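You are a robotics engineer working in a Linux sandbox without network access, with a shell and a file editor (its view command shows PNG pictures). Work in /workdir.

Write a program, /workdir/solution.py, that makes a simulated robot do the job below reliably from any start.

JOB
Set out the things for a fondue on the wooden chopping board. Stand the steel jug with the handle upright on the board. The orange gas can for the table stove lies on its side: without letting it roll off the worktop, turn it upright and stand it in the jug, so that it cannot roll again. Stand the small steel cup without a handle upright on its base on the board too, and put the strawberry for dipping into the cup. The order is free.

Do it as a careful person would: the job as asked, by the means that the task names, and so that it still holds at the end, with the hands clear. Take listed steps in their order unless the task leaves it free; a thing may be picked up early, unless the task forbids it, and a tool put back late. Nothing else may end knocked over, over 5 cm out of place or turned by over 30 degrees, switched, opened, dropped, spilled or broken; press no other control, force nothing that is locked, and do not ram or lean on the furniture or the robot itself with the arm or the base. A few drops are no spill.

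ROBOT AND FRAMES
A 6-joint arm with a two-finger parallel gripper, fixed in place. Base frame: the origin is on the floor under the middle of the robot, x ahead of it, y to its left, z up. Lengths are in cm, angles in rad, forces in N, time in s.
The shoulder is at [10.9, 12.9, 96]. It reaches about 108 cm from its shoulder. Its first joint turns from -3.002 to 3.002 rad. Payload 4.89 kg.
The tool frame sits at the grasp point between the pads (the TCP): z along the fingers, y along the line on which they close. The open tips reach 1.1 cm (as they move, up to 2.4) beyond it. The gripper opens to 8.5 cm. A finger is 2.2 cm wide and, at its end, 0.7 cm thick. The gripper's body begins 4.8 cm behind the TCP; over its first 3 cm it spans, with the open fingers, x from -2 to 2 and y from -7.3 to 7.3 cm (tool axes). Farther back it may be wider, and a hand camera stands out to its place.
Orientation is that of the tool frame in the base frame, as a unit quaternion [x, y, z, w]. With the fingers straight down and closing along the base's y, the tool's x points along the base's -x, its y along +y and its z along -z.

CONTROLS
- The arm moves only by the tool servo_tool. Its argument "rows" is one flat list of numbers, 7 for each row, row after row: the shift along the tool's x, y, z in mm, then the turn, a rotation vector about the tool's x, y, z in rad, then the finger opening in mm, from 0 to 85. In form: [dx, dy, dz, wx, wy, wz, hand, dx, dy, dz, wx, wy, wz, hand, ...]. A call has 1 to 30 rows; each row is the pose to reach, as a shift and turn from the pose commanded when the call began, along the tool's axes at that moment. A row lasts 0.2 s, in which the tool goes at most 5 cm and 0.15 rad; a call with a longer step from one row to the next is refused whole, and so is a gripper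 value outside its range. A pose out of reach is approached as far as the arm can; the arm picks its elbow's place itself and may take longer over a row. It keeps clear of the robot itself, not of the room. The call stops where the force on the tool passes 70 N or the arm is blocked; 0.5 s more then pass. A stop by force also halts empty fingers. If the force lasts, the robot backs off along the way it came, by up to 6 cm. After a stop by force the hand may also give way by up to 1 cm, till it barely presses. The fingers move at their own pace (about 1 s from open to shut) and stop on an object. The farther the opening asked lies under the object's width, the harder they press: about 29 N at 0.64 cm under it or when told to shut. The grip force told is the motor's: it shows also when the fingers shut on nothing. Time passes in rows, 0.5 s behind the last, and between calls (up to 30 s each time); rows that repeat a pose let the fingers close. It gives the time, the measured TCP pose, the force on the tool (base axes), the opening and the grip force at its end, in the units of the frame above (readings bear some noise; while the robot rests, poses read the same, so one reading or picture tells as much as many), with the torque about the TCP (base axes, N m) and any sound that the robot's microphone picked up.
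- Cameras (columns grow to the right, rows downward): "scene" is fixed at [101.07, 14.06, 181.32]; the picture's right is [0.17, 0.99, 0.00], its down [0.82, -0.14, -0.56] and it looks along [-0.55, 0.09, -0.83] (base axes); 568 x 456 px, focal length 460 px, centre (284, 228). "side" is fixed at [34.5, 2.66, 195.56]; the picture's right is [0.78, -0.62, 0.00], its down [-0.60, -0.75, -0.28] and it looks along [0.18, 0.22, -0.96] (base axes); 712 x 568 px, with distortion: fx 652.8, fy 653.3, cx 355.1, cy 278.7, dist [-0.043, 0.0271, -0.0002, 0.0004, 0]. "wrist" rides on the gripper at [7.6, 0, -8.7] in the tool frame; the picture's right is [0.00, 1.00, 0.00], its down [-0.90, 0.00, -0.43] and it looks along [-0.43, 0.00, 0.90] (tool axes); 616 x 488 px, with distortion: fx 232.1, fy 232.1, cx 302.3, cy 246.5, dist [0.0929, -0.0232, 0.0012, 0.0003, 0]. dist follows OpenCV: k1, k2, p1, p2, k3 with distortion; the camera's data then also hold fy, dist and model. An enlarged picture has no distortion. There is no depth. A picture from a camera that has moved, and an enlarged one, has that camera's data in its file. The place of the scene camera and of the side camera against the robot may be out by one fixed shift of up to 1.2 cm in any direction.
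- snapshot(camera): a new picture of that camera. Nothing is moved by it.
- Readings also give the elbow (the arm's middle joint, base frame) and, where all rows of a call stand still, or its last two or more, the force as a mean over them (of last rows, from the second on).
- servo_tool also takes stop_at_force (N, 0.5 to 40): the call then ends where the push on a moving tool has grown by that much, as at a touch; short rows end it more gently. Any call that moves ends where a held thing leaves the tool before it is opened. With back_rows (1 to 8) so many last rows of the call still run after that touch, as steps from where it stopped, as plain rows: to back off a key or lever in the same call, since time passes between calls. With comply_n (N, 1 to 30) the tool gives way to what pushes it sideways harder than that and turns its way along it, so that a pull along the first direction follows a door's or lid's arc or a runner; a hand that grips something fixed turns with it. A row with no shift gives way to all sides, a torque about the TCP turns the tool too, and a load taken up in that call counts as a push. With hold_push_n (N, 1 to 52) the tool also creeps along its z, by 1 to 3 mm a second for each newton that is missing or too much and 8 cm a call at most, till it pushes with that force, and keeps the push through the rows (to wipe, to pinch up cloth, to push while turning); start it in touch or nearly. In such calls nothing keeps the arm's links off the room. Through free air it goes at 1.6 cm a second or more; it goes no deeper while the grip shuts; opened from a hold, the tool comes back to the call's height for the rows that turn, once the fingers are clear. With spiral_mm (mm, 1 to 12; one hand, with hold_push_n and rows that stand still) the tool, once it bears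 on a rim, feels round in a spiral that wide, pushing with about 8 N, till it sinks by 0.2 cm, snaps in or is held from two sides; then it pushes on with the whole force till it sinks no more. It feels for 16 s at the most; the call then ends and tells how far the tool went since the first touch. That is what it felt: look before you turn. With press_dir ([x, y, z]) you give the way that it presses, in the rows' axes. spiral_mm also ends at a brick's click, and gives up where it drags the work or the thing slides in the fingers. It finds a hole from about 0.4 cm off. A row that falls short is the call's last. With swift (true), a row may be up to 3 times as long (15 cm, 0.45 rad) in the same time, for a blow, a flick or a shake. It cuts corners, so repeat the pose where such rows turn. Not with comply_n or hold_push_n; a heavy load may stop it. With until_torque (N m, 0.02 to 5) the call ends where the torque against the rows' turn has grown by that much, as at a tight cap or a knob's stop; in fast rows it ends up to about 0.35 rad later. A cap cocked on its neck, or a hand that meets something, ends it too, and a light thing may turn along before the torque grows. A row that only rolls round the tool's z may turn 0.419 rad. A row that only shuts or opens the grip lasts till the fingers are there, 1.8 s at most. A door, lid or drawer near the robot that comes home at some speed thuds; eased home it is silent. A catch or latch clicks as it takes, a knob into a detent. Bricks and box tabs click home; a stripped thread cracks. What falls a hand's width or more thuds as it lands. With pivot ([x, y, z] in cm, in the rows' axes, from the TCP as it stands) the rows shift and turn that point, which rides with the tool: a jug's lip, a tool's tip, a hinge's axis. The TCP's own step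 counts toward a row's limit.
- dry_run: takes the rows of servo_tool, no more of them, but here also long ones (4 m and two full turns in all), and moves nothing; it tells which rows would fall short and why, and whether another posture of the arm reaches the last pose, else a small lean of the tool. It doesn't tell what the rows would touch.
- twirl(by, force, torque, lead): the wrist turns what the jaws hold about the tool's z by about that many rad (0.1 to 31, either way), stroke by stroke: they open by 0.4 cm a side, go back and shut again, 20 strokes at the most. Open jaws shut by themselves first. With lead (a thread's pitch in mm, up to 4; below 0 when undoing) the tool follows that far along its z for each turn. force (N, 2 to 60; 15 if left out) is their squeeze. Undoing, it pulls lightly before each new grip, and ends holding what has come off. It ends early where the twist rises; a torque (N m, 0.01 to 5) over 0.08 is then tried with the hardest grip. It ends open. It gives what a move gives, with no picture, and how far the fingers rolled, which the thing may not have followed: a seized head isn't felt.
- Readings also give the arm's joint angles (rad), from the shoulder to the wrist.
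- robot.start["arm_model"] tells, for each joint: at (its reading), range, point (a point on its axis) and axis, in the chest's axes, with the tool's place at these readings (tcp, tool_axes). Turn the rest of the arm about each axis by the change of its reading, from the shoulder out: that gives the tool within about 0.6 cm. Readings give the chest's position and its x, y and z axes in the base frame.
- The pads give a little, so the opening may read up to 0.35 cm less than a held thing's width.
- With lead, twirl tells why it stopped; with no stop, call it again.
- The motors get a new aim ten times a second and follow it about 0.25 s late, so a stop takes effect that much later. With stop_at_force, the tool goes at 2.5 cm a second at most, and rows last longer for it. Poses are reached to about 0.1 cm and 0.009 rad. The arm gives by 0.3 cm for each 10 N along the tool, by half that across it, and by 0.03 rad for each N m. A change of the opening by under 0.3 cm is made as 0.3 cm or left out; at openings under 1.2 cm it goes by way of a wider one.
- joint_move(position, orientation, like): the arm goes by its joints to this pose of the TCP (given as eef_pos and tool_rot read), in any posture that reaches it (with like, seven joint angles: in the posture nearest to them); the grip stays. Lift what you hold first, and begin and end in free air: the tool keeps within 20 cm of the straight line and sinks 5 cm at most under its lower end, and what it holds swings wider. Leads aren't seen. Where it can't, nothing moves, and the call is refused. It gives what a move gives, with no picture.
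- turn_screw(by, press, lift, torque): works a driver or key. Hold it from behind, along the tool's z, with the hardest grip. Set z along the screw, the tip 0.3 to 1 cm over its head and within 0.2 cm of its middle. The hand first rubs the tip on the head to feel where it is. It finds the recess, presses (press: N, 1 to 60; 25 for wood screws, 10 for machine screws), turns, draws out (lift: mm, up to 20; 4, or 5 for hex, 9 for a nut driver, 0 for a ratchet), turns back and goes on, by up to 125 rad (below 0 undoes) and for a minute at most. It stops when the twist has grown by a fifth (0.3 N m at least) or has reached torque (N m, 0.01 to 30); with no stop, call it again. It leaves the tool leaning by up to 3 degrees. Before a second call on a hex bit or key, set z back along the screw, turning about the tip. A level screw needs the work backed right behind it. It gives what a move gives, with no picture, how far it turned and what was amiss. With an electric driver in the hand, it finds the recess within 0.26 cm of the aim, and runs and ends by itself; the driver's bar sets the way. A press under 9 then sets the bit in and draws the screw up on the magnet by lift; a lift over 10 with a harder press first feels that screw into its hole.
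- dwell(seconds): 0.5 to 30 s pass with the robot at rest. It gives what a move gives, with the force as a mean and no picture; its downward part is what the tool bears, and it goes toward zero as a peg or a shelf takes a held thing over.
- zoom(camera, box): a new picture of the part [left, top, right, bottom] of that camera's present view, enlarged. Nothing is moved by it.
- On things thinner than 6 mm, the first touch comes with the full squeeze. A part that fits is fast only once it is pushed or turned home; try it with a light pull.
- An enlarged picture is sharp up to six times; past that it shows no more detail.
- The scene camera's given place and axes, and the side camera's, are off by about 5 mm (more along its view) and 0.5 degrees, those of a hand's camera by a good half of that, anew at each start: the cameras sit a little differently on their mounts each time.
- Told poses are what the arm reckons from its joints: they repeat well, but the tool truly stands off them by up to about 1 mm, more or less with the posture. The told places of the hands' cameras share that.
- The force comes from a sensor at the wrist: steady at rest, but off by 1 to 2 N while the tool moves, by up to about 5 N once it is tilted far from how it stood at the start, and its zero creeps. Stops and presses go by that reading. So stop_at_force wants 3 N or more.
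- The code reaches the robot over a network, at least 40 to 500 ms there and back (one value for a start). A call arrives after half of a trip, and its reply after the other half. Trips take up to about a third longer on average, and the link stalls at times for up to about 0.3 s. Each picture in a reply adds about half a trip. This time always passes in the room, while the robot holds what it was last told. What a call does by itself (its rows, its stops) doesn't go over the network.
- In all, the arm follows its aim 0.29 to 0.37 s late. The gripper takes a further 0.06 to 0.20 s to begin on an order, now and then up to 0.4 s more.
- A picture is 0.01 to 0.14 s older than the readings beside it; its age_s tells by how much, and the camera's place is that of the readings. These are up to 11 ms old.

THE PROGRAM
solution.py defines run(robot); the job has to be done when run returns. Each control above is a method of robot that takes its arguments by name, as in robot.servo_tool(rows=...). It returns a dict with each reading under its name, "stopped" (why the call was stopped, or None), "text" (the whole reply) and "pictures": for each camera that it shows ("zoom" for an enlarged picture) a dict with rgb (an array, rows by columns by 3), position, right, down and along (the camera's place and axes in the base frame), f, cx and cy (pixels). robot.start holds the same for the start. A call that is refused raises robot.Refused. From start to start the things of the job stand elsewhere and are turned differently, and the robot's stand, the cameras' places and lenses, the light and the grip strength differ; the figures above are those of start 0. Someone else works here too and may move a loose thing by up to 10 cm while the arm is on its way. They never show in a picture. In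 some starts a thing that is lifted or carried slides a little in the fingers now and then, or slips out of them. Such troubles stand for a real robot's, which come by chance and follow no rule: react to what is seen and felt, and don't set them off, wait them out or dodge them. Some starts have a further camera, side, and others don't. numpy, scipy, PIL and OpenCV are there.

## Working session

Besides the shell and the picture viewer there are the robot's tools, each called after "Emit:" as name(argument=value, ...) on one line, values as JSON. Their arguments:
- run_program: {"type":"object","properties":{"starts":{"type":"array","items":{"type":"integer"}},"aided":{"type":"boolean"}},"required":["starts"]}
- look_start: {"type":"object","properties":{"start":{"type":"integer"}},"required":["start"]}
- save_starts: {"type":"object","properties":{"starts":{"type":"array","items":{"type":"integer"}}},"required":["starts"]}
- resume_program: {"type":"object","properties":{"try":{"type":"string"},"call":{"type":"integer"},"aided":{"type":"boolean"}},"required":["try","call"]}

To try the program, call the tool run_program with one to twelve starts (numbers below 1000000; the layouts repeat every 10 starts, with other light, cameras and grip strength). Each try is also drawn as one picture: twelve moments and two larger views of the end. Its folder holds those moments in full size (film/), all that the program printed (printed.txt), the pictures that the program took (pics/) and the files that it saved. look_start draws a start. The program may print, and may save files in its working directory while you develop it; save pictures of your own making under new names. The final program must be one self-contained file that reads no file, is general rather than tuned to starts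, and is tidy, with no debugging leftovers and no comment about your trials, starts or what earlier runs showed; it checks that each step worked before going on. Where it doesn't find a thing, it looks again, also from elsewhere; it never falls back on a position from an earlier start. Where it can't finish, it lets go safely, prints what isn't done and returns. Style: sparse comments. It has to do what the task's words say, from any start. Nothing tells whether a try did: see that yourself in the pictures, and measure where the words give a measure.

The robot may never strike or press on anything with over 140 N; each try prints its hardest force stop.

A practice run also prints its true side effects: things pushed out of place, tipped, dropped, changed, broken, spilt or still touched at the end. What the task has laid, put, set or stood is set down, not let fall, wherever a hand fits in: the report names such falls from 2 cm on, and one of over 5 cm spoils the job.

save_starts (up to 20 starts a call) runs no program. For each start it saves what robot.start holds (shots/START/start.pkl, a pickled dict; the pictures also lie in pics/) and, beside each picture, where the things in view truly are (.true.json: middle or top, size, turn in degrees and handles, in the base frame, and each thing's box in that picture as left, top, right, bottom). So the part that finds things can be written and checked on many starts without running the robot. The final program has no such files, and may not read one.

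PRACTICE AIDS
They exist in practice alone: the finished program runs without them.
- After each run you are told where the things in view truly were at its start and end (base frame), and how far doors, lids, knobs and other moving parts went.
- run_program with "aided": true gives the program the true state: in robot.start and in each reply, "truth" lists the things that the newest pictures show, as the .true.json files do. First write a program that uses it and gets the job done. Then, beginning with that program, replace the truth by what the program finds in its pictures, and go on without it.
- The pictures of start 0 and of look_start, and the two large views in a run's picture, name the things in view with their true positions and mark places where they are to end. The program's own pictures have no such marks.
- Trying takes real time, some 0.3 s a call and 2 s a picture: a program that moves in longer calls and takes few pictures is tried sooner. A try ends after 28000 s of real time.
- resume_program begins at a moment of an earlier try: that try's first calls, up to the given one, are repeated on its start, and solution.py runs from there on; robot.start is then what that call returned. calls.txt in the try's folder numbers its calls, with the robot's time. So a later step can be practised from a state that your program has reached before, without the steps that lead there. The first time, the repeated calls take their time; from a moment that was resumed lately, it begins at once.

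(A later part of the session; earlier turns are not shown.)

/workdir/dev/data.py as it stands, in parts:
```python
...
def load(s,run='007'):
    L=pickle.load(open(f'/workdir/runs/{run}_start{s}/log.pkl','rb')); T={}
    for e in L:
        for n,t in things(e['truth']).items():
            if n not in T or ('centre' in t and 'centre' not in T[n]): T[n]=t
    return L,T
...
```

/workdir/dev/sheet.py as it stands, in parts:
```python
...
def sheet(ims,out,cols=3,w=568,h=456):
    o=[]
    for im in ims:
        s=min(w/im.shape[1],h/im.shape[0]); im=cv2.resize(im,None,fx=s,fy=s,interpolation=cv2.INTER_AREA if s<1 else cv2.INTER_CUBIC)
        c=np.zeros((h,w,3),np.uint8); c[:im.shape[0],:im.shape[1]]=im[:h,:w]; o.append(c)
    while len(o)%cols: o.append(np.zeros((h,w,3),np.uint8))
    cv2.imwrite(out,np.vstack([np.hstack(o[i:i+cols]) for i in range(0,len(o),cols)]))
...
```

View /workdir/v/a.png

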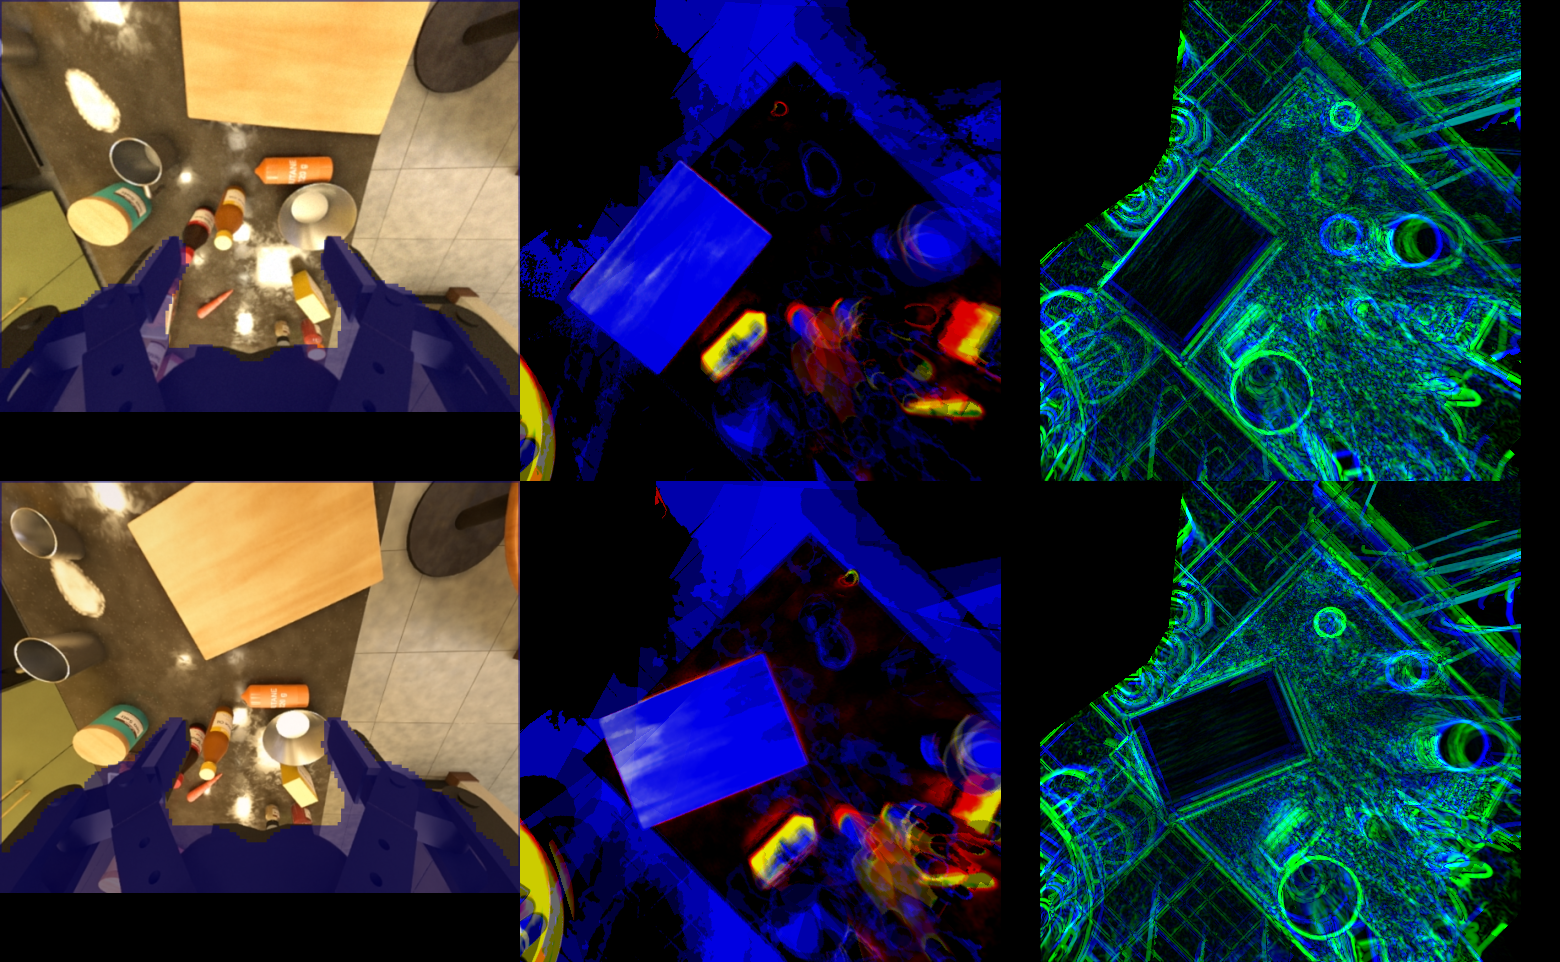

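```bash
cd /workdir; ls; ls src dev; cat src/a_head.py; cat src/b_view.py
```

```text
dev
pics
runs
shots
solution.py
src
start0
v
dev:
base.py
data.py
e1.py
e2.py
e3.py
e4.py
rect.py
sheet.py
t1.py
t2.py

src:
a_head.py
b_view.py
"""Sets out the fondue things on the chopping board: jug, gas can in it, cup, strawberry in it.

Lengths are in cm, angles in rad. A pose is (x, y, z, yaw, tilt): the jaws close along a level
line, the hand camera looks towards yaw, and a positive tilt swings the fingers that way too.
"""
from dataclasses import dataclass
from functools import cached_property

import cv2
import numpy as np
from scipy.optimize import least_squares
from scipy.signal import fftconvolve
from scipy.spatial.transform import Rotation

UP = np.array([0.0, 0.0, 1.0])
TAU = 2 * np.pi


@dataclass(frozen=True)
class Shape:
    rim: float
    foot: float
    height: float


JUG = Shape(rim=4.65, foot=4.3, height=12.0)
CUP = Shape(rim=3.47, foot=2.8, height=7.8)
BOWL = Shape(rim=9.75, foot=5.0, height=7.7)
RIM_BEAD = 0.15
HANDLE_REACH = 8.9
BOARD_LENGTH, BOARD_WIDTH, BOARD_THICKNESS = 45.0, 30.0, 2.5
CAN_RADIUS, CAN_LENGTH, CAN_SHOULDER = 3.2, 18.5, 15.3
BERRY_RADIUS = 1.4


def unit(v):
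    return np.asarray(v, float) / np.linalg.norm(v)


def heading(angle):
    angle = np.asarray(angle, float)
    return np.stack([np.cos(angle), np.sin(angle), np.zeros_like(angle)], -1)


def bearing(v):
    return float(np.arctan2(v[1], v[0]))


def wrap(angle):
    return (angle + np.pi) % TAU - np.pi


def apart(a, b):
    return float(np.hypot(a[0] - b[0], a[1] - b[1]))


def at_height(point, z):
    return np.array([point[0], point[1], z], float)


def turns(count):
    return np.arange(count) * TAU / count


def tool_axes(yaw, tilt):
    ahead = heading(yaw)
    z = ahead * np.sin(tilt) - UP * np.cos(tilt)
    x = -ahead * np.cos(tilt) - UP * np.sin(tilt)
    return np.column_stack([x, np.cross(z, x), z])


def fingertip(opening):
    """How far the tips reach beyond the TCP."""
    return float(np.interp(opening, [0.0, 3.0, 5.0, 6.4, 8.5], [2.4, 2.35, 2.1, 1.8, 1.1]))


def finger_balls(opening):
    """Balls (x, y, z, radius) that fill the fingers and the palm, in the tool frame."""
    half, tip = opening / 2, fingertip(opening)
    one = [(x, half + 0.4, tip - d, 0.45) for x in (-0.7, 0, 0.7) for d in (0.4, 1.2, 2.0, 2.8)]
    one += [(x, half + 0.7, tip - d, 0.6) for x in (-0.3, 0.3) for d in (1.4, 2.4, 3.4)]
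    one += [(x, half + 0.7, tip - 4.7, 0.9) for x in (-1.0, 1.0)]
    for k in np.linspace(0, 1, 5):
        one.append((0, (half + 2.3) * (1 - k) + 6.1 * k, tip - 4.9 - 4.8 * k, 0.85))
    for k in (0.33, 0.67):
        one += [(x, (half + 0.7) * (1 - k) + 1.3 * k, (tip - 4.7) * (1 - k) - 8 * k, 1.0) for x in (-1, 1)]
    one = np.array(one + [(0, 1.6, -7.0, 2.3)])
    return np.vstack([one, one * [1, -1, 1, 1]])


def hand_balls(opening):
    body = [(0, 0, z, 4.0) for z in (-11.0, -13.5, -16.0, -19.0)]
    camera = [(7.9, 0, -9.4, 2.3), (5.0, 0, -11.0, 1.3), (-4.3, 0, -9.5, 2.2)]
    return np.vstack([finger_balls(opening), body, camera])


def placed(balls, position, axes):
    return np.column_stack([position + balls[:, :3] @ axes.T, balls[:, 3]])


# ---------------------------------------------------------------- pictures

class View:
    """A picture with its camera model. Balls in `blockers` hide what lies behind them."""

    def __init__(self, picture, shift=0.0, blockers=None):
        self.rgb = np.asarray(picture["rgb"])
        self.position = np.asarray(picture["position"], float) + shift
        self.axes = np.column_stack([unit(picture[k]) for k in ("right", "down", "along")])
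        self.focal = np.array([picture["f"], picture.get("fy", picture["f"])], float)
        self.centre = np.array([picture["cx"], picture["cy"]], float) - 0.5
        dist = picture.get("dist")
        self.dist = np.zeros(5) if dist is None else np.asarray(dist, float)
        self.blockers = blockers

    def distort(self, x, y):
        k1, k2, p1, p2, k3 = self.dist
        r = x * x + y * y
        gain = 1 + r * (k1 + r * (k2 + r * k3))
        return (x * gain + 2 * p1 * x * y + p2 * (r + 2 * x * x),
                y * gain + 2 * p2 * x * y + p1 * (r + 2 * y * y))

    def project(self, points):
        local = (np.asarray(points, float) - self.position) @ self.axes
        depth = np.maximum(local[..., 2], 1e-3)
        x, y = local[..., 0] / depth, local[..., 1] / depth
        inside = x * x + y * y < 3.2
        x, y = self.distort(np.where(inside, x, 0), np.where(inside, y, 0))
        return np.where(inside[..., None], np.stack([x, y], -1) * self.focal + self.centre, -99.0)

    def rays(self, pixels):
        wanted = (np.asarray(pixels, float) - self.centre) / self.focal
        xy = wanted.copy()
        for _ in range(8):
            xy += wanted - np.stack(self.distort(xy[..., 0], xy[..., 1]), -1)
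        rays = np.concatenate([xy, np.ones_like(xy[..., :1])], -1) @ self.axes.T
        return rays / np.linalg.norm(rays, axis=-1, keepdims=True)

    def on_plane(self, pixels, z):
        rays = self.rays(pixels)
        return self.position + rays * ((z - self.position[2]) / rays[..., 2:])

    def sample(self, image, points):
        """Values of `image` at a 2D array of points, and whether each is in sight."""
        pixels = self.project(points).astype(np.float32)
        values = cv2.remap(image, pixels, None, cv2.INTER_LINEAR, borderMode=cv2.BORDER_REPLICATE)
        return values, cv2.remap(self.clear, pixels, None, cv2.INTER_NEAREST) > 0

    @cached_property
    def clear(self):
        rows, columns = self.rgb.shape[:2]
        mask = np.ones((rows // 4, columns // 4), np.uint8)
        if self.blockers is not None:
            rays = self.rays(np.stack(np.meshgrid(*(np.arange(n) * 4 + 1.5 for n in mask.shape[::-1])), -1))
            offsets = self.blockers[:, :3] - self.position
            reach = np.linalg.norm(offsets, axis=1)
            limit = np.sqrt(np.maximum(reach ** 2 - (self.blockers[:, 3] + 0.15) ** 2, 0))
            mask[(rays @ offsets.T > limit).any(-1)] = 0
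            mask = cv2.morphologyEx(mask, cv2.MORPH_OPEN, np.ones((5, 5), np.uint8))
        mask = cv2.resize(mask, (columns, rows), interpolation=cv2.INTER_NEAREST)
        mask[[0, 1, -2, -1], :] = mask[:, [0, 1, -2, -1]] = 0
        return mask

    @cached_property
    def smooth(self):
        return cv2.GaussianBlur(self.rgb.astype(np.float32), (0, 0), 0.7)

    @cached_property
    def light(self):
        return np.log(self.smooth.mean(-1) + 25)

    @cached_property
    def hsv(self):
        hue, saturation, value = np.moveaxis(cv2.cvtColor(self.smooth / 255, cv2.COLOR_RGB2HSV), -1, 0)
        return np.where(hue > 300, hue - 360, hue), saturation, value

    def colour(self, low, high, saturation, value):
        h, s, v = self.hsv
        return ((h > low) & (h < high) & (s > saturation) & (v > value)).astype(np.float32)

    @cached_property
    def wood(self):
        return self.colour(31, 64, 0.36, 0.6) * (self.hsv[1] < 0.76)

    @cached_property
    def red(self):
        return self.colour(-20, 14, 0.55, 0.25)

    @cached_property
    def green(self):
        return self.colour(68, 140, 0.45, 0.2)

    @cached_property
    def yellow(self):
        return self.colour(42, 64, 0.55, 0.6)

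    @cached_property
    def teal(self):
        return self.colour(120, 200, 0.3, 0.12)

    @cached_property
    def orange(self):
        """Near 1 on the can, near 0 on the board, the worktop and steel."""
        red, green, _ = np.moveaxis(self.smooth, -1, 0)
        return np.clip(((red - green) / (red + 20) - 0.21) / 0.09, 0, 1) * self.colour(13, 38, 0.42, 0.3)

    @cached_property
    def bright_orange(self):
        lit = self.orange * np.clip((self.hsv[2] - 0.6) / 0.15, 0, 1)
        return cv2.morphologyEx(lit, cv2.MORPH_CLOSE, np.ones((5, 5), np.uint8))


class Map:
    """A square seen from above, in which several views vote for where a thing is."""

    def __init__(self, centre, half, step=0.25):
        self.step = step
        ticks = np.arange(-half, half + step / 2, step)
        self.points = np.stack(np.meshgrid(centre[0] + ticks, centre[1] + ticks, [0.0]), -1)[:, :, 0]

    def offsets(self, half):
        count = int(np.ceil(half / self.step))
        ticks = np.arange(-count, count + 1) * self.step
        return ticks[None, :] + 1j * ticks[:, None]

    def blend(self, views, z, feature, doubt=0.5):
        total, count = 0.0, doubt
        for view in views:
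            if feature == "edges":
                image, seen = view.sample(view.light, self.points + z * UP)
                slope = cv2.Scharr(image, -1, 1, 0, scale=1 / 32) + 1j * cv2.Scharr(image, -1, 0, 1, scale=1 / 32)
                image = slope ** 2 / (np.abs(slope) ** 2 + (0.14 * self.step) ** 2)
            else:
                image, seen = view.sample(getattr(view, feature), self.points + z * UP)
            total, count = total + image * seen, count + seen
        return total / count

    def match(self, image, inside, outside=None):
        kernel = inside / np.abs(inside).sum() - (0 if outside is None else outside / outside.sum())
        return fftconvolve(image, kernel[::-1, ::-1], mode="same").real

    def rings(self, views, z, radius):
        d = self.offsets(radius + 1)
        kernel = np.exp(-((np.abs(d) - radius) / 0.3) ** 2 - 2j * np.angle(d))
        return self.match(self.blend(views, z, "edges"), kernel)

    def discs(self, views, z, feature, radius):
        d = np.abs(self.offsets(radius + 2.2))
        return self.match(self.blend(views, z, feature), d < radius, (d > radius + 0.9) & (d < radius + 2.2))

    def peak(self, scores, z):
        index = np.unravel_index(np.argmax(scores), scores.shape)
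        return float(scores[index]), self.points[index] + z * UP
```

```bash
cd /workdir; cat dev/base.py; cat dev/e2.py; cat dev/e4.py; cat dev/t1.py dev/t2.py dev/data.py dev/sheet.py; nproc; free -g
```

```text
import pickle, time
import numpy as np, cv2
from scipy.spatial.transform import Rotation as Rot

def unit(v):
    v=np.asarray(v,float); return v/np.linalg.norm(v)
def down(yaw):
    x=np.array([np.cos(yaw),np.sin(yaw),0.]); z=np.array([0,0,-1.])
    return np.column_stack([x,np.cross(z,x),z])
class Arm:
    def __init__(s,robot):
        s.r=robot; s.take(robot.start); s.hand=85.; s.n=0
    def take(s,o):
        s.o=o
        if 'eef_pos' in o:
            s.p=np.array(o['eef_pos'],float); s.R=Rot.from_quat(o['tool_rot']).as_matrix()
        return o
    def move(s,p=None,R=None,hand=None,step=4.,turn=.13,hold=1,**kw):
        p=s.p if p is None else np.array(p,float); R=s.R if R is None else R
        if hand is not None: s.hand=hand
        for _ in range(3):
            d=s.R.T@(p-s.p); w=Rot.from_matrix(s.R.T@R).as_rotvec()
            n=max(1,int(np.ceil(max(np.linalg.norm(d)/step,np.linalg.norm(w)/turn))))
            m=min(n,30-hold)
            rows=[[*(d*10*k/n),*(w*k/n),s.hand] for k in range(1,m+1)]
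            rows+=[rows[-1]]*hold
            o=s.take(s.r.servo_tool(rows=[float(v) for r in rows for v in r],**kw))
            if m==n or o["stopped"]: break
        return o
    def save(s,name,o):
        pickle.dump(o,open(name+'.pkl','wb'))
def proj(c,P):
    d=np.asarray(P,float)-c['position']; z=d@c['along']; x=d@c['right']/z; y=d@c['down']/z
    if 'dist' in c:
        k1,k2,p1,p2,k3=c['dist']; r=x*x+y*y; g=1+r*(k1+r*(k2+r*k3))
        x,y=x*g+2*p1*x*y+p2*(r+2*x*x),y*g+p1*(r+2*y*y)+2*p2*x*y
    return np.stack([c['cx']+c['f']*x,c['cy']+c.get('fy',c['f'])*y],-1)
def zoom_at(robot,cam,c,P,half):
    u,v=proj(c,P); h=half*c['f']/np.linalg.norm(np.array(P)-c['position'])
    H,W=c['rgb'].shape[:2]
    return robot.zoom(camera=cam,box=[int(max(0,u-h)),int(max(0,v-h)),int(min(W,u+h)),int(min(H,v+h))])
def run(robot):
    LOG=open('log.txt','w')
    a=Arm(robot); T={}; log=[]; last={}
    def upd(o):
        tr=o.get('truth') or []
        for t in (tr['things'] if isinstance(tr,dict) else tr): T[t['name']]=t
    def snap(tag,P=None,half=0):
        o=robot.snapshot(camera='wrist'); upd(o); c=o['pictures']['wrist']
        log.append(dict(tag=tag,pic=c,truth=o.get('truth'),p=a.p,R=a.R,open=a.o['opening']))
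        if P is not None:
            o=zoom_at(robot,'wrist',c,P,half); log.append(dict(tag=tag+'_z',pic=o['pictures']['zoom'],truth=o.get('truth'),p=a.p,R=a.R,open=a.o['opening']))
        pickle.dump(log,open('log.pkl','wb'))
        for n,t in T.items():
            v=(tuple(t.get('centre',())),t['yaw'],t.get('tilt'))
            if v[0] and (n not in last or np.abs(np.array(v[0])-last[n][0]).max()>.15): print('   ',tag,n,v,'rel',np.round(np.array(v[0])-a.p,1),file=LOG); last[n]=v
    def say(t):
        o=a.o; print(t,o['time'],file=LOG,end=' '); print(o['eef_pos'],'F',o.get('mean force',o['wrist_force']),'T',o['ft_torque'],'op',o['opening'],o['gripper_force'],o['stopped'],np.round(o['joint angles'],2).tolist(),file=LOG); LOG.flush()
    def pos(n):
        t=T[n]; c=np.array(t.get('centre',t.get('top')),float)
        if n=='steel jug':
            y=np.radians(t['yaw']); c-=2.05*np.array([np.cos(y),np.sin(y),0])
        return c
    def az(p): return np.arctan2(p[1],p[0]-6)
    upd(robot.start)
    a.move([a.p[0],a.p[1],135])
    for r,ph in ((45,5),(45,30),(45,55),(68,55),(68,30),(68,5)):
        ph=np.radians(ph); a.move([6+r*np.cos(ph),r*np.sin(ph),135],down(ph+np.pi)); snap('survey')
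    B=pos('chopping board'); y=np.radians(T['chopping board']['yaw']); L=np.array([np.cos(y),np.sin(y),0])
    if L[0]<0: L=-L
    Jg=B-4*L; Cg=B+12*L
    # jug
    J=pos('steel jug'); yaw=az(J)+np.pi
    for dy,tl in ((-1.2,.0),(1.2,0.),(0,0.35)):
        R=down(yaw+dy)@Rot.from_rotvec([0,tl,0]).as_matrix()
        a.move(np.r_[J[:2],102.5]-18*R[:,2],R); snap('calib',np.r_[J[:2],102.5],10)
    J=pos('steel jug'); h=np.radians(T['steel jug']['yaw']); g=-np.array([np.cos(h),np.sin(h),0])
    yaw=min((h+np.pi/2,h-np.pi/2),key=lambda w:abs((w-az(J))%(2*np.pi)-np.pi)); R=down(yaw)
    a.move(np.r_[(J+4.6*g)[:2],120],R,hand=35)
    a.move(np.r_[(J+4.6*g)[:2],109]); snap('jug_near',np.r_[J[:2],102.5],9)
    J=pos('steel jug')
    a.move(np.r_[(J+4.6*g)[:2],109])
    a.move(np.r_[(J+4.6*g)[:2],102.2],stop_at_force=8); say('down')
    a.move(hand=0,hold=2); say('grip'); snap('jug_grip')
    a.move(a.p+[0,0,10],hold=3); say('lift'); snap('jug_lift')
    a.move(np.r_[(Jg+4.6*g)[:2],a.p[2]],hold=3); say('carry'); snap('jug_carry')
    a.move(a.p-[0,0,6]); a.move(a.p-[0,0,2.5],step=.2,stop_at_force=4); say('set')
    a.move(hand=35); a.move(a.p+[0,0,15]); say('up'); snap('jug_done')
    # can
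    C=pos('butane cartridge'); y=np.radians(T['butane cartridge']['yaw']); ax=np.array([np.sin(y),-np.cos(y),0]); side=np.array([-np.cos(y),-np.sin(y),0])
    R0=down(np.arctan2(-ax[1],-ax[0])); t=np.radians(28)
    R=Rot.from_rotvec(np.cross([0,0,1],ax)*t).as_matrix()@R0
    a.move(np.r_[C[:2],122],R0,hand=85); snap('can_high',C,13)
    C=pos('butane cartridge'); G=C+4.6*ax
    a.move(G+[0,0,24],R); a.move(G+[0,0,9],R); snap('can_near',C,12)
    C=pos('butane cartridge'); G=C+4.6*ax
    a.move(G+[0,0,9]); a.move(G,stop_at_force=8); say('down')
    a.move(hand=0,hold=2); say('grip'); snap('can_grip')
    a.move(a.p+2.2*side+[0,0,2.6],step=1); a.move(a.p+2*side+[0,0,4],step=2,hold=3); say('lift'); snap('can_lift')
    J=pos('steel jug')
    U=Rot.from_rotvec(np.cross(ax,[0,0,1])*np.pi/2).as_matrix()@R
    a.move(np.r_[(a.p+6*side)[:2],112])
    a.move(np.r_[a.p[:2],122],U,hold=3); say('upright'); snap('can_up')
    a.move(np.r_[J[:2],122],hold=3); say('over'); snap('can_over')
    J=pos('steel jug')
    a.move(np.r_[J[:2],109],step=.5,stop_at_force=5); say('in')
    a.move(np.r_[J[:2],106],step=.2,stop_at_force=4); say('set');snap('can_in')
    a.move(hand=80); a.move(a.p-7*a.R[:,2]); a.move(a.p+[0,0,12]); say('up')
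    # cup
    K=pos('steel cup'); R=down(az(K)+np.pi)
    a.move(np.r_[K[:2],122],R,hand=85); snap('cup_high',np.r_[K[:2],98.3],8)
    K=pos('steel cup');a.move(np.r_[K[:2],104]); snap('cup_near',np.r_[K[:2],98.3],7)
    K=pos('steel cup');a.move(np.r_[K[:2],104]); a.move(np.r_[K[:2],97.8],stop_at_force=8); say('down')
    a.move(hand=0,hold=2); say('grip'); snap('cup_grip')
    a.move(a.p+[0,0,5],hold=3); say('lift'); snap('cup_lift')
    a.move(np.r_[Cg[:2],a.p[2]],hold=3); say('carry'); snap('cup_carry')
    a.move(a.p-[0,0,3.5],step=.2,stop_at_force=4); say('set')
    a.move(hand=85); a.move(a.p+[0,0,18]); say('up'); snap('cup_done')
    # strawberry
    S=pos('strawberry'); y=np.radians(T['strawberry']['yaw'])
    yaw=min((y+np.pi/2,y-np.pi/2),key=lambda w:abs((w-az(S))%(2*np.pi)-np.pi)); R=down(yaw)
    R=down(yaw+.3)
    a.move(np.r_[S[:2],118],R,hand=50); snap('straw_high',S,5)
    S=pos('strawberry'); a.move(np.r_[S[:2],100]); snap('straw_near',S,4)
    S=pos('strawberry'); a.move(np.r_[S[:2],100]); a.move(np.r_[S[:2],90.5+2.35+.8],stop_at_force=8); say('down')
    for w in np.arange(29.3,26,-.15):
        a.move(hand=w+3.5,hold=0); a.move(hand=w,hold=1); f=[a.o['gripper_force']]
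        for k in range(3): f.append(robot.dwell(seconds=.5)['gripper_force'])
        print('%.2f'%w,a.o['opening'],f,file=LOG)
        if np.mean(f)>.3: break
    snap('straw_grip',S,4)
    a.move(a.p+[0,0,4],hold=3,step=1); say('lift'); snap('straw_lift')
    K=pos('steel cup'); d=unit((K-a.p)*[1,1,0])
    a.move(np.r_[(K-12*d)[:2],a.p[2]],hold=3,step=2); say('carry'); snap('straw_carry')
    a.move(np.r_[a.p[:2],106],step=2); a.move(np.r_[K[:2],106],step=2); snap('straw_over',np.r_[K[:2],100],7); K=pos('steel cup')
    a.move(np.r_[K[:2],106]); a.move(np.r_[K[:2],101],step=1,stop_at_force=4); a.move(np.r_[K[:2],98.5],step=.1,stop_at_force=3); say('set')
    a.move(a.p+[0,0,.6]); snap('straw_in')
    a.move(hand=w+3.2); say('open'); a.move(a.p+[0,0,18]); say('up'); snap('done',np.r_[K[:2],97],7)
def run(robot):
    a=Arm(robot)
    def az(p): return np.arctan2(p[1],p[0]-6)
    def truth(n):
        tr=robot.snapshot(camera='wrist')['truth']
        return ([t for t in (tr['things'] if isinstance(tr,dict) else tr) if t['name']==n]+[T[n]])[0]
    tr=robot.start['truth']; T={t['name']:t for t in (tr['things'] if isinstance(tr,dict) else tr)}
    S=np.array(T['strawberry']['centre']); y=np.radians(T['strawberry']['yaw'])
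    yaw=min((y+np.pi/2,y-np.pi/2),key=lambda w:abs((w-az(S))%(2*np.pi)-np.pi)); R=down(yaw+0.3)
    a.move(np.r_[S[:2],120],R,hand=50); a.move(np.r_[S[:2],98]); a.move(np.r_[S[:2],97]); S=np.array(truth('strawberry')['centre'])
    a.move(np.r_[S[:2],97]); a.move(np.r_[S[:2],90.5+2.35+1.0],stop_at_force=8)
    for w in np.arange(29.2,26,-.15):
        a.move(hand=w+3.5,hold=0); a.move(hand=w,hold=1); f=[a.o['gripper_force']]
        for k in range(3): f.append(robot.dwell(seconds=.5)['gripper_force'])
        if np.mean(f)>.3: break
    print('%.2f'%w,f)
    K=np.array(T['steel cup']['centre'])
    a.move(np.r_[a.p[:2],104],step=2); a.move(np.r_[K[:2],104],step=2); K=np.array(truth('steel cup')['centre']); print(np.round(truth('strawberry')['centre']-a.p,1))
    a.move(np.r_[K[:2],104]); a.move(np.r_[K[:2],100.65-2.85],step=.3,stop_at_force=3); print('depth',round(100.65-a.p[2],2),bool(a.o['stopped']),a.o['opening'],a.o['gripper_force'])
    a.move(hand=w+3.2,hold=3); print('open',a.o['opening'],a.o['gripper_force'],a.o['mean force'],truth('strawberry')['centre'])
    a.move(hand=w-6,hold=0); a.move(a.p+[0,0,10])
import sys,time; sys.path.insert(0,'/workdir/dev')
from data import *; from sheet import sheet
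exec(open('/workdir/src/a_head.py').read()+open('/workdir/src/b_view.py').read())
def V(e,shift=0.): return View(e['pic'],shift,placed(finger_balls(e['open']),e['p'],e['R']))
exec(open('/workdir/dev/t1.py').read())
ims=[]
for s in range(20,30):
    L,T=load(s); vs=[V(e) for e in L[:6]]; t0=time.time()
    M=Map((55,30),60); o=[]
    def rep(n,sc,z,tr):
        v,p=M.peak(sc,z); sc=sc.copy(); sc[np.linalg.norm(M.points[...,:2]-p[:2],axis=-1)<4]=0
        o.append('%s %.2f/%.2f e%s'%(n,v,sc.max(),'%.1f'%apart(p,pos(T[tr])) if tr in T else '?'))
    rep('jug',M.rings(vs,102.35,4.65),0,'steel jug'); rep('cup',M.rings(vs,98.15,3.47),0,'steel cup'); rep('bowl',M.rings(vs,98.1,9.75),0,'steel mixing bowl')
    rep('berry',M.discs(vs,91.8,'red',1.3),0,'strawberry'); rep('oil',M.discs(vs,112.6,'yellow',1.5),0,'sesame oil bottle'); rep('soy',M.discs(vs,109.6,'red',1.5),0,'soy sauce bottle'); rep('salt',M.discs(vs,102.3,'wood',6.0),0,'sea salt canister')
    print(s,' | '.join(o),'%.1fs'%(time.time()-t0))
    if s in (25,29):
        ims+=[(vs[4].rgb[...,::-1]*(0.5+0.5*vs[4].clear[...,None])+(1-vs[4].clear[...,None])*[60,0,0]).clip(0,255).astype(np.uint8)]
        ims+=[(np.dstack([M.blend(vs,93,'wood'),M.blend(vs,93.7,'bright_orange'),M.blend(vs,93.7,'orange')])*255).astype(np.uint8)]
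        ims+=[(np.dstack([np.abs(M.blend(vs,102.35,'edges')),np.abs(M.blend(vs,98.15,'edges')),0*M.points[...,0]])*400).clip(0,255).astype(np.uint8)]
sheet(ims,'/workdir/v/a.png',3,520,481)
import pickle,glob,numpy as np
def things(tr):
    tr=tr or []
    out={}
    for t in (tr['things'] if isinstance(tr,dict) else tr):
        if 'centre' in t or t['name'] not in out: out[t['name']]=t
    return out
def load(s,run='007'):
    L=pickle.load(open(f'/workdir/runs/{run}_start{s}/log.pkl','rb')); T={}
    for e in L:
        for n,t in things(e['truth']).items():
            if n not in T or ('centre' in t and 'centre' not in T[n]): T[n]=t
    return L,T
def pos(t):
    c=np.array(t.get('centre',t.get('top')),float)
    if t['name']=='steel jug':
        y=np.radians(t['yaw']); c-=2.05*np.array([np.cos(y),np.sin(y),0])
    return c
import sys,pickle,cv2,numpy as np
def sheet(ims,out,cols=3,w=568,h=456):
    o=[]
    for im in ims:
        s=min(w/im.shape[1],h/im.shape[0]); im=cv2.resize(im,None,fx=s,fy=s,interpolation=cv2.INTER_AREA if s<1 else cv2.INTER_CUBIC)
        c=np.zeros((h,w,3),np.uint8); c[:im.shape[0],:im.shape[1]]=im[:h,:w]; o.append(c)
    while len(o)%cols: o.append(np.zeros((h,w,3),np.uint8))
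    cv2.imwrite(out,np.vstack([np.hstack(o[i:i+cols]) for i in range(0,len(o),cols)]))
def pic(f):
    return list(pickle.load(open(f,'rb'))['pictures'].values())[0]
if __name__=='__main__':
    out,cols,w,h=sys.argv[1],int(sys.argv[2]),int(sys.argv[3]),int(sys.argv[4])
    sheet([pic(f)['rgb'][...,::-1].copy() if f.endswith('pkl') else cv2.imread(f) for f in sys.argv[5:]],out,cols,w,h)
2
               total        used        free      shared  buff/cache   available
Mem:               3           0           3           0           0           3
Swap:              0           0           0
```

View /workdir/start0/pics/000_scene.png

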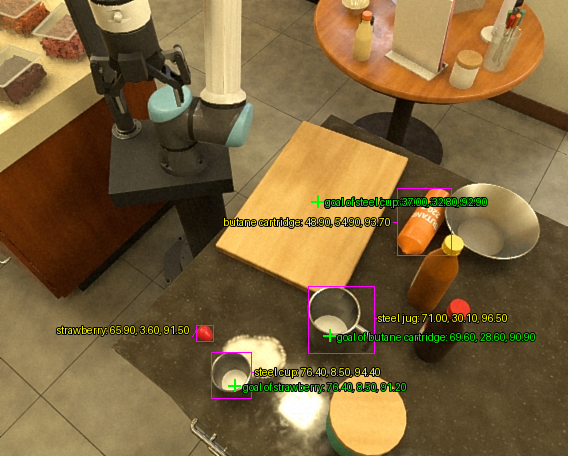

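```bash
cd /workdir; python3 - <<'E'
import sys; sys.path.insert(0,'dev')
from data import *; from sheet import sheet
L,T=load(20)
print([e['tag'] for e in L])
sheet([e['pic']['rgb'][...,::-1].copy() for e in L[:6]],'v/a.png',3,616,488)
import pickle
s=pickle.load(open('shots/0/start.pkl','rb'))
print(s.keys()); print(s['arm_model']); print(s['text'][:3000])
for n,t in T.items(): print(n,{k:v for k,v in t.items() if k!='box'})
E
```

```text
['survey', 'survey', 'survey', 'survey', 'survey', 'survey', 'calib', 'calib_z', 'calib', 'calib_z', 'calib', 'calib_z', 'jug_near', 'jug_near_z', 'jug_grip', 'jug_lift', 'jug_carry', 'jug_done', 'can_high', 'can_high_z', 'can_near', 'can_near_z', 'can_grip', 'can_lift', 'can_up', 'can_over', 'can_in', 'cup_high', 'cup_high_z', 'cup_near', 'cup_near_z', 'cup_grip', 'cup_lift', 'cup_carry', 'cup_done', 'straw_high', 'straw_high_z', 'straw_near', 'straw_near_z', 'straw_grip', 'straw_grip_z', 'straw_lift', 'straw_carry', 'straw_over', 'straw_over_z', 'straw_in', 'done', 'done_z']
dict_keys(['stopped', 'text', 'time', 'eef_pos', 'tool_rot', 'wrist_force', 'ft_torque', 'opening', 'gripper_force', 'joint angles', 'elbow', 'chest position', 'chest axes', 'pictures', 'arm_model'])
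{'at': [-0.36425, -0.36739, 0.0, 1.48231, 1.11701, 1.57097, -0.36512], 'range': [[-2.96706, 2.96706], [-1.65806, 1.95477], [0.0, 0.0], [0.03491, 2.86234], [-1.15192, 4.76475], [-2.96706, 2.96706], [-3.05433, 3.05433]], 'point': [[6.0, 0.0, 0.0], [10.92, 12.89, 0.0], [10.92, 12.89, 0.0], [-8.01, 6.09, 39.66], [24.87, -6.45, 56.92], [29.4, 5.42, 56.92], [38.76, 1.85, 46.95]], 'axis': [[0.0, 0.0, 1.0], [0.3562, 0.9344, 0.0], [0.0, 0.0, 0.0], [0.3562, 0.9344, 0.0], [-0.3562, -0.9344, 0.0], [-0.9344, 0.3562, -0.0022], [0.002, -0.001, -1.0]], 'slides': [False, False, False, False, False, False, False], 'tcp': [38.79, 1.84, 32.74], 'tool_axes': [[-1.0, -0.0009, -0.002], [-0.0009, 1.0, -0.001], [0.002, -0.001, -1.0]]}
time: 0.0
eef_pos: [38.79, 1.85, 128.76]
tool_rot: [-0.001, 1.0, -0.001, 0.001]
wrist_force: [0.0, 0.0, 0.0]
ft_torque: [0.0, 0.0, 0.0]
opening: 8.52
gripper_force: 0.0
joint angles: [-0.365, -0.368, 0.0, 1.482, 1.117, 1.571, -0.365]
elbow: [-8.01, 6.09, 135.71]
chest position: [-0.0, -0.0, 96.0]
chest axes: [[1.0, 0.0004, 0.0], [-0.0004, 1.0, 0.0], [0.0, 0.0, 1.0]]
steel jug {'name': 'steel jug', 'centre': [71.0, 30.0, 96.5], 'size': [13.7, 9.6, 12.0], 'yaw': 45.0, 'tilt': 0, 'foot_top_z': [90.5, 102.5]}
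chopping board {'name': 'chopping board', 'centre': [37.1, 32.8, 91.7], 'size': [45.0, 30.0, 2.5], 'yaw': -37.0, 'tilt': 0, 'foot_top_z': [90.5, 93.0]}
butane cartridge {'name': 'butane cartridge', 'centre': [48.9, 54.9, 93.7], 'size': [6.4, 18.5, 6.4], 'yaw': 45.0, 'tilt': 0, 'foot_top_z': [90.5, 96.9]}
jug {'name': 'jug', 'top': [69.6, 28.6, 90.9], 'size': [5.7, 5.7], 'yaw': 45.0}
steel cup {'name': 'steel cup', 'centre': [76.4, 8.5, 94.4], 'size': [7.2, 7.2, 7.8], 'yaw': 56.0, 'tilt': 0, 'foot_top_z': [90.5, 98.3]}
strawberry {'name': 'strawberry', 'centre': [65.9, 3.6, 91.5], 'size': [2.8, 3.4, 2.8], 'yaw': -56.0, 'tilt': 35, 'foot_top_z': [89.2, 93.9]}
sesame oil bottle {'name': 'sesame oil bottle', 'centre': [65.3, 49.8, 102.0], 'size': [6.4, 6.4, 23.0], 'yaw': -106.0, 'tilt': 0, 'foot_top_z': [90.5, 113.5]}
soy sauce bottle {'name': 'soy sauce bottle', 'centre': [75.9, 47.7, 100.5], 'size': [6.4, 6.4, 20.0], 'yaw': -100.0, 'tilt': 0, 'foot_top_z': [90.5, 110.5]}
sea salt canister {'name': 'sea salt canister', 'centre': [88.0, 30.0, 96.5], 'size': [12.4, 12.4, 12.0], 'yaw': -106.0, 'tilt': 0, 'foot_top_z': [90.5, 102.5]}
steel mixing bowl {'name': 'steel mixing bowl', 'centre': [52.6, 68.2, 94.3], 'size': [20.0, 19.5, 7.7], 'yaw': -45.0, 'tilt': 0, 'foot_top_z': [90.5, 98.2]}
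```

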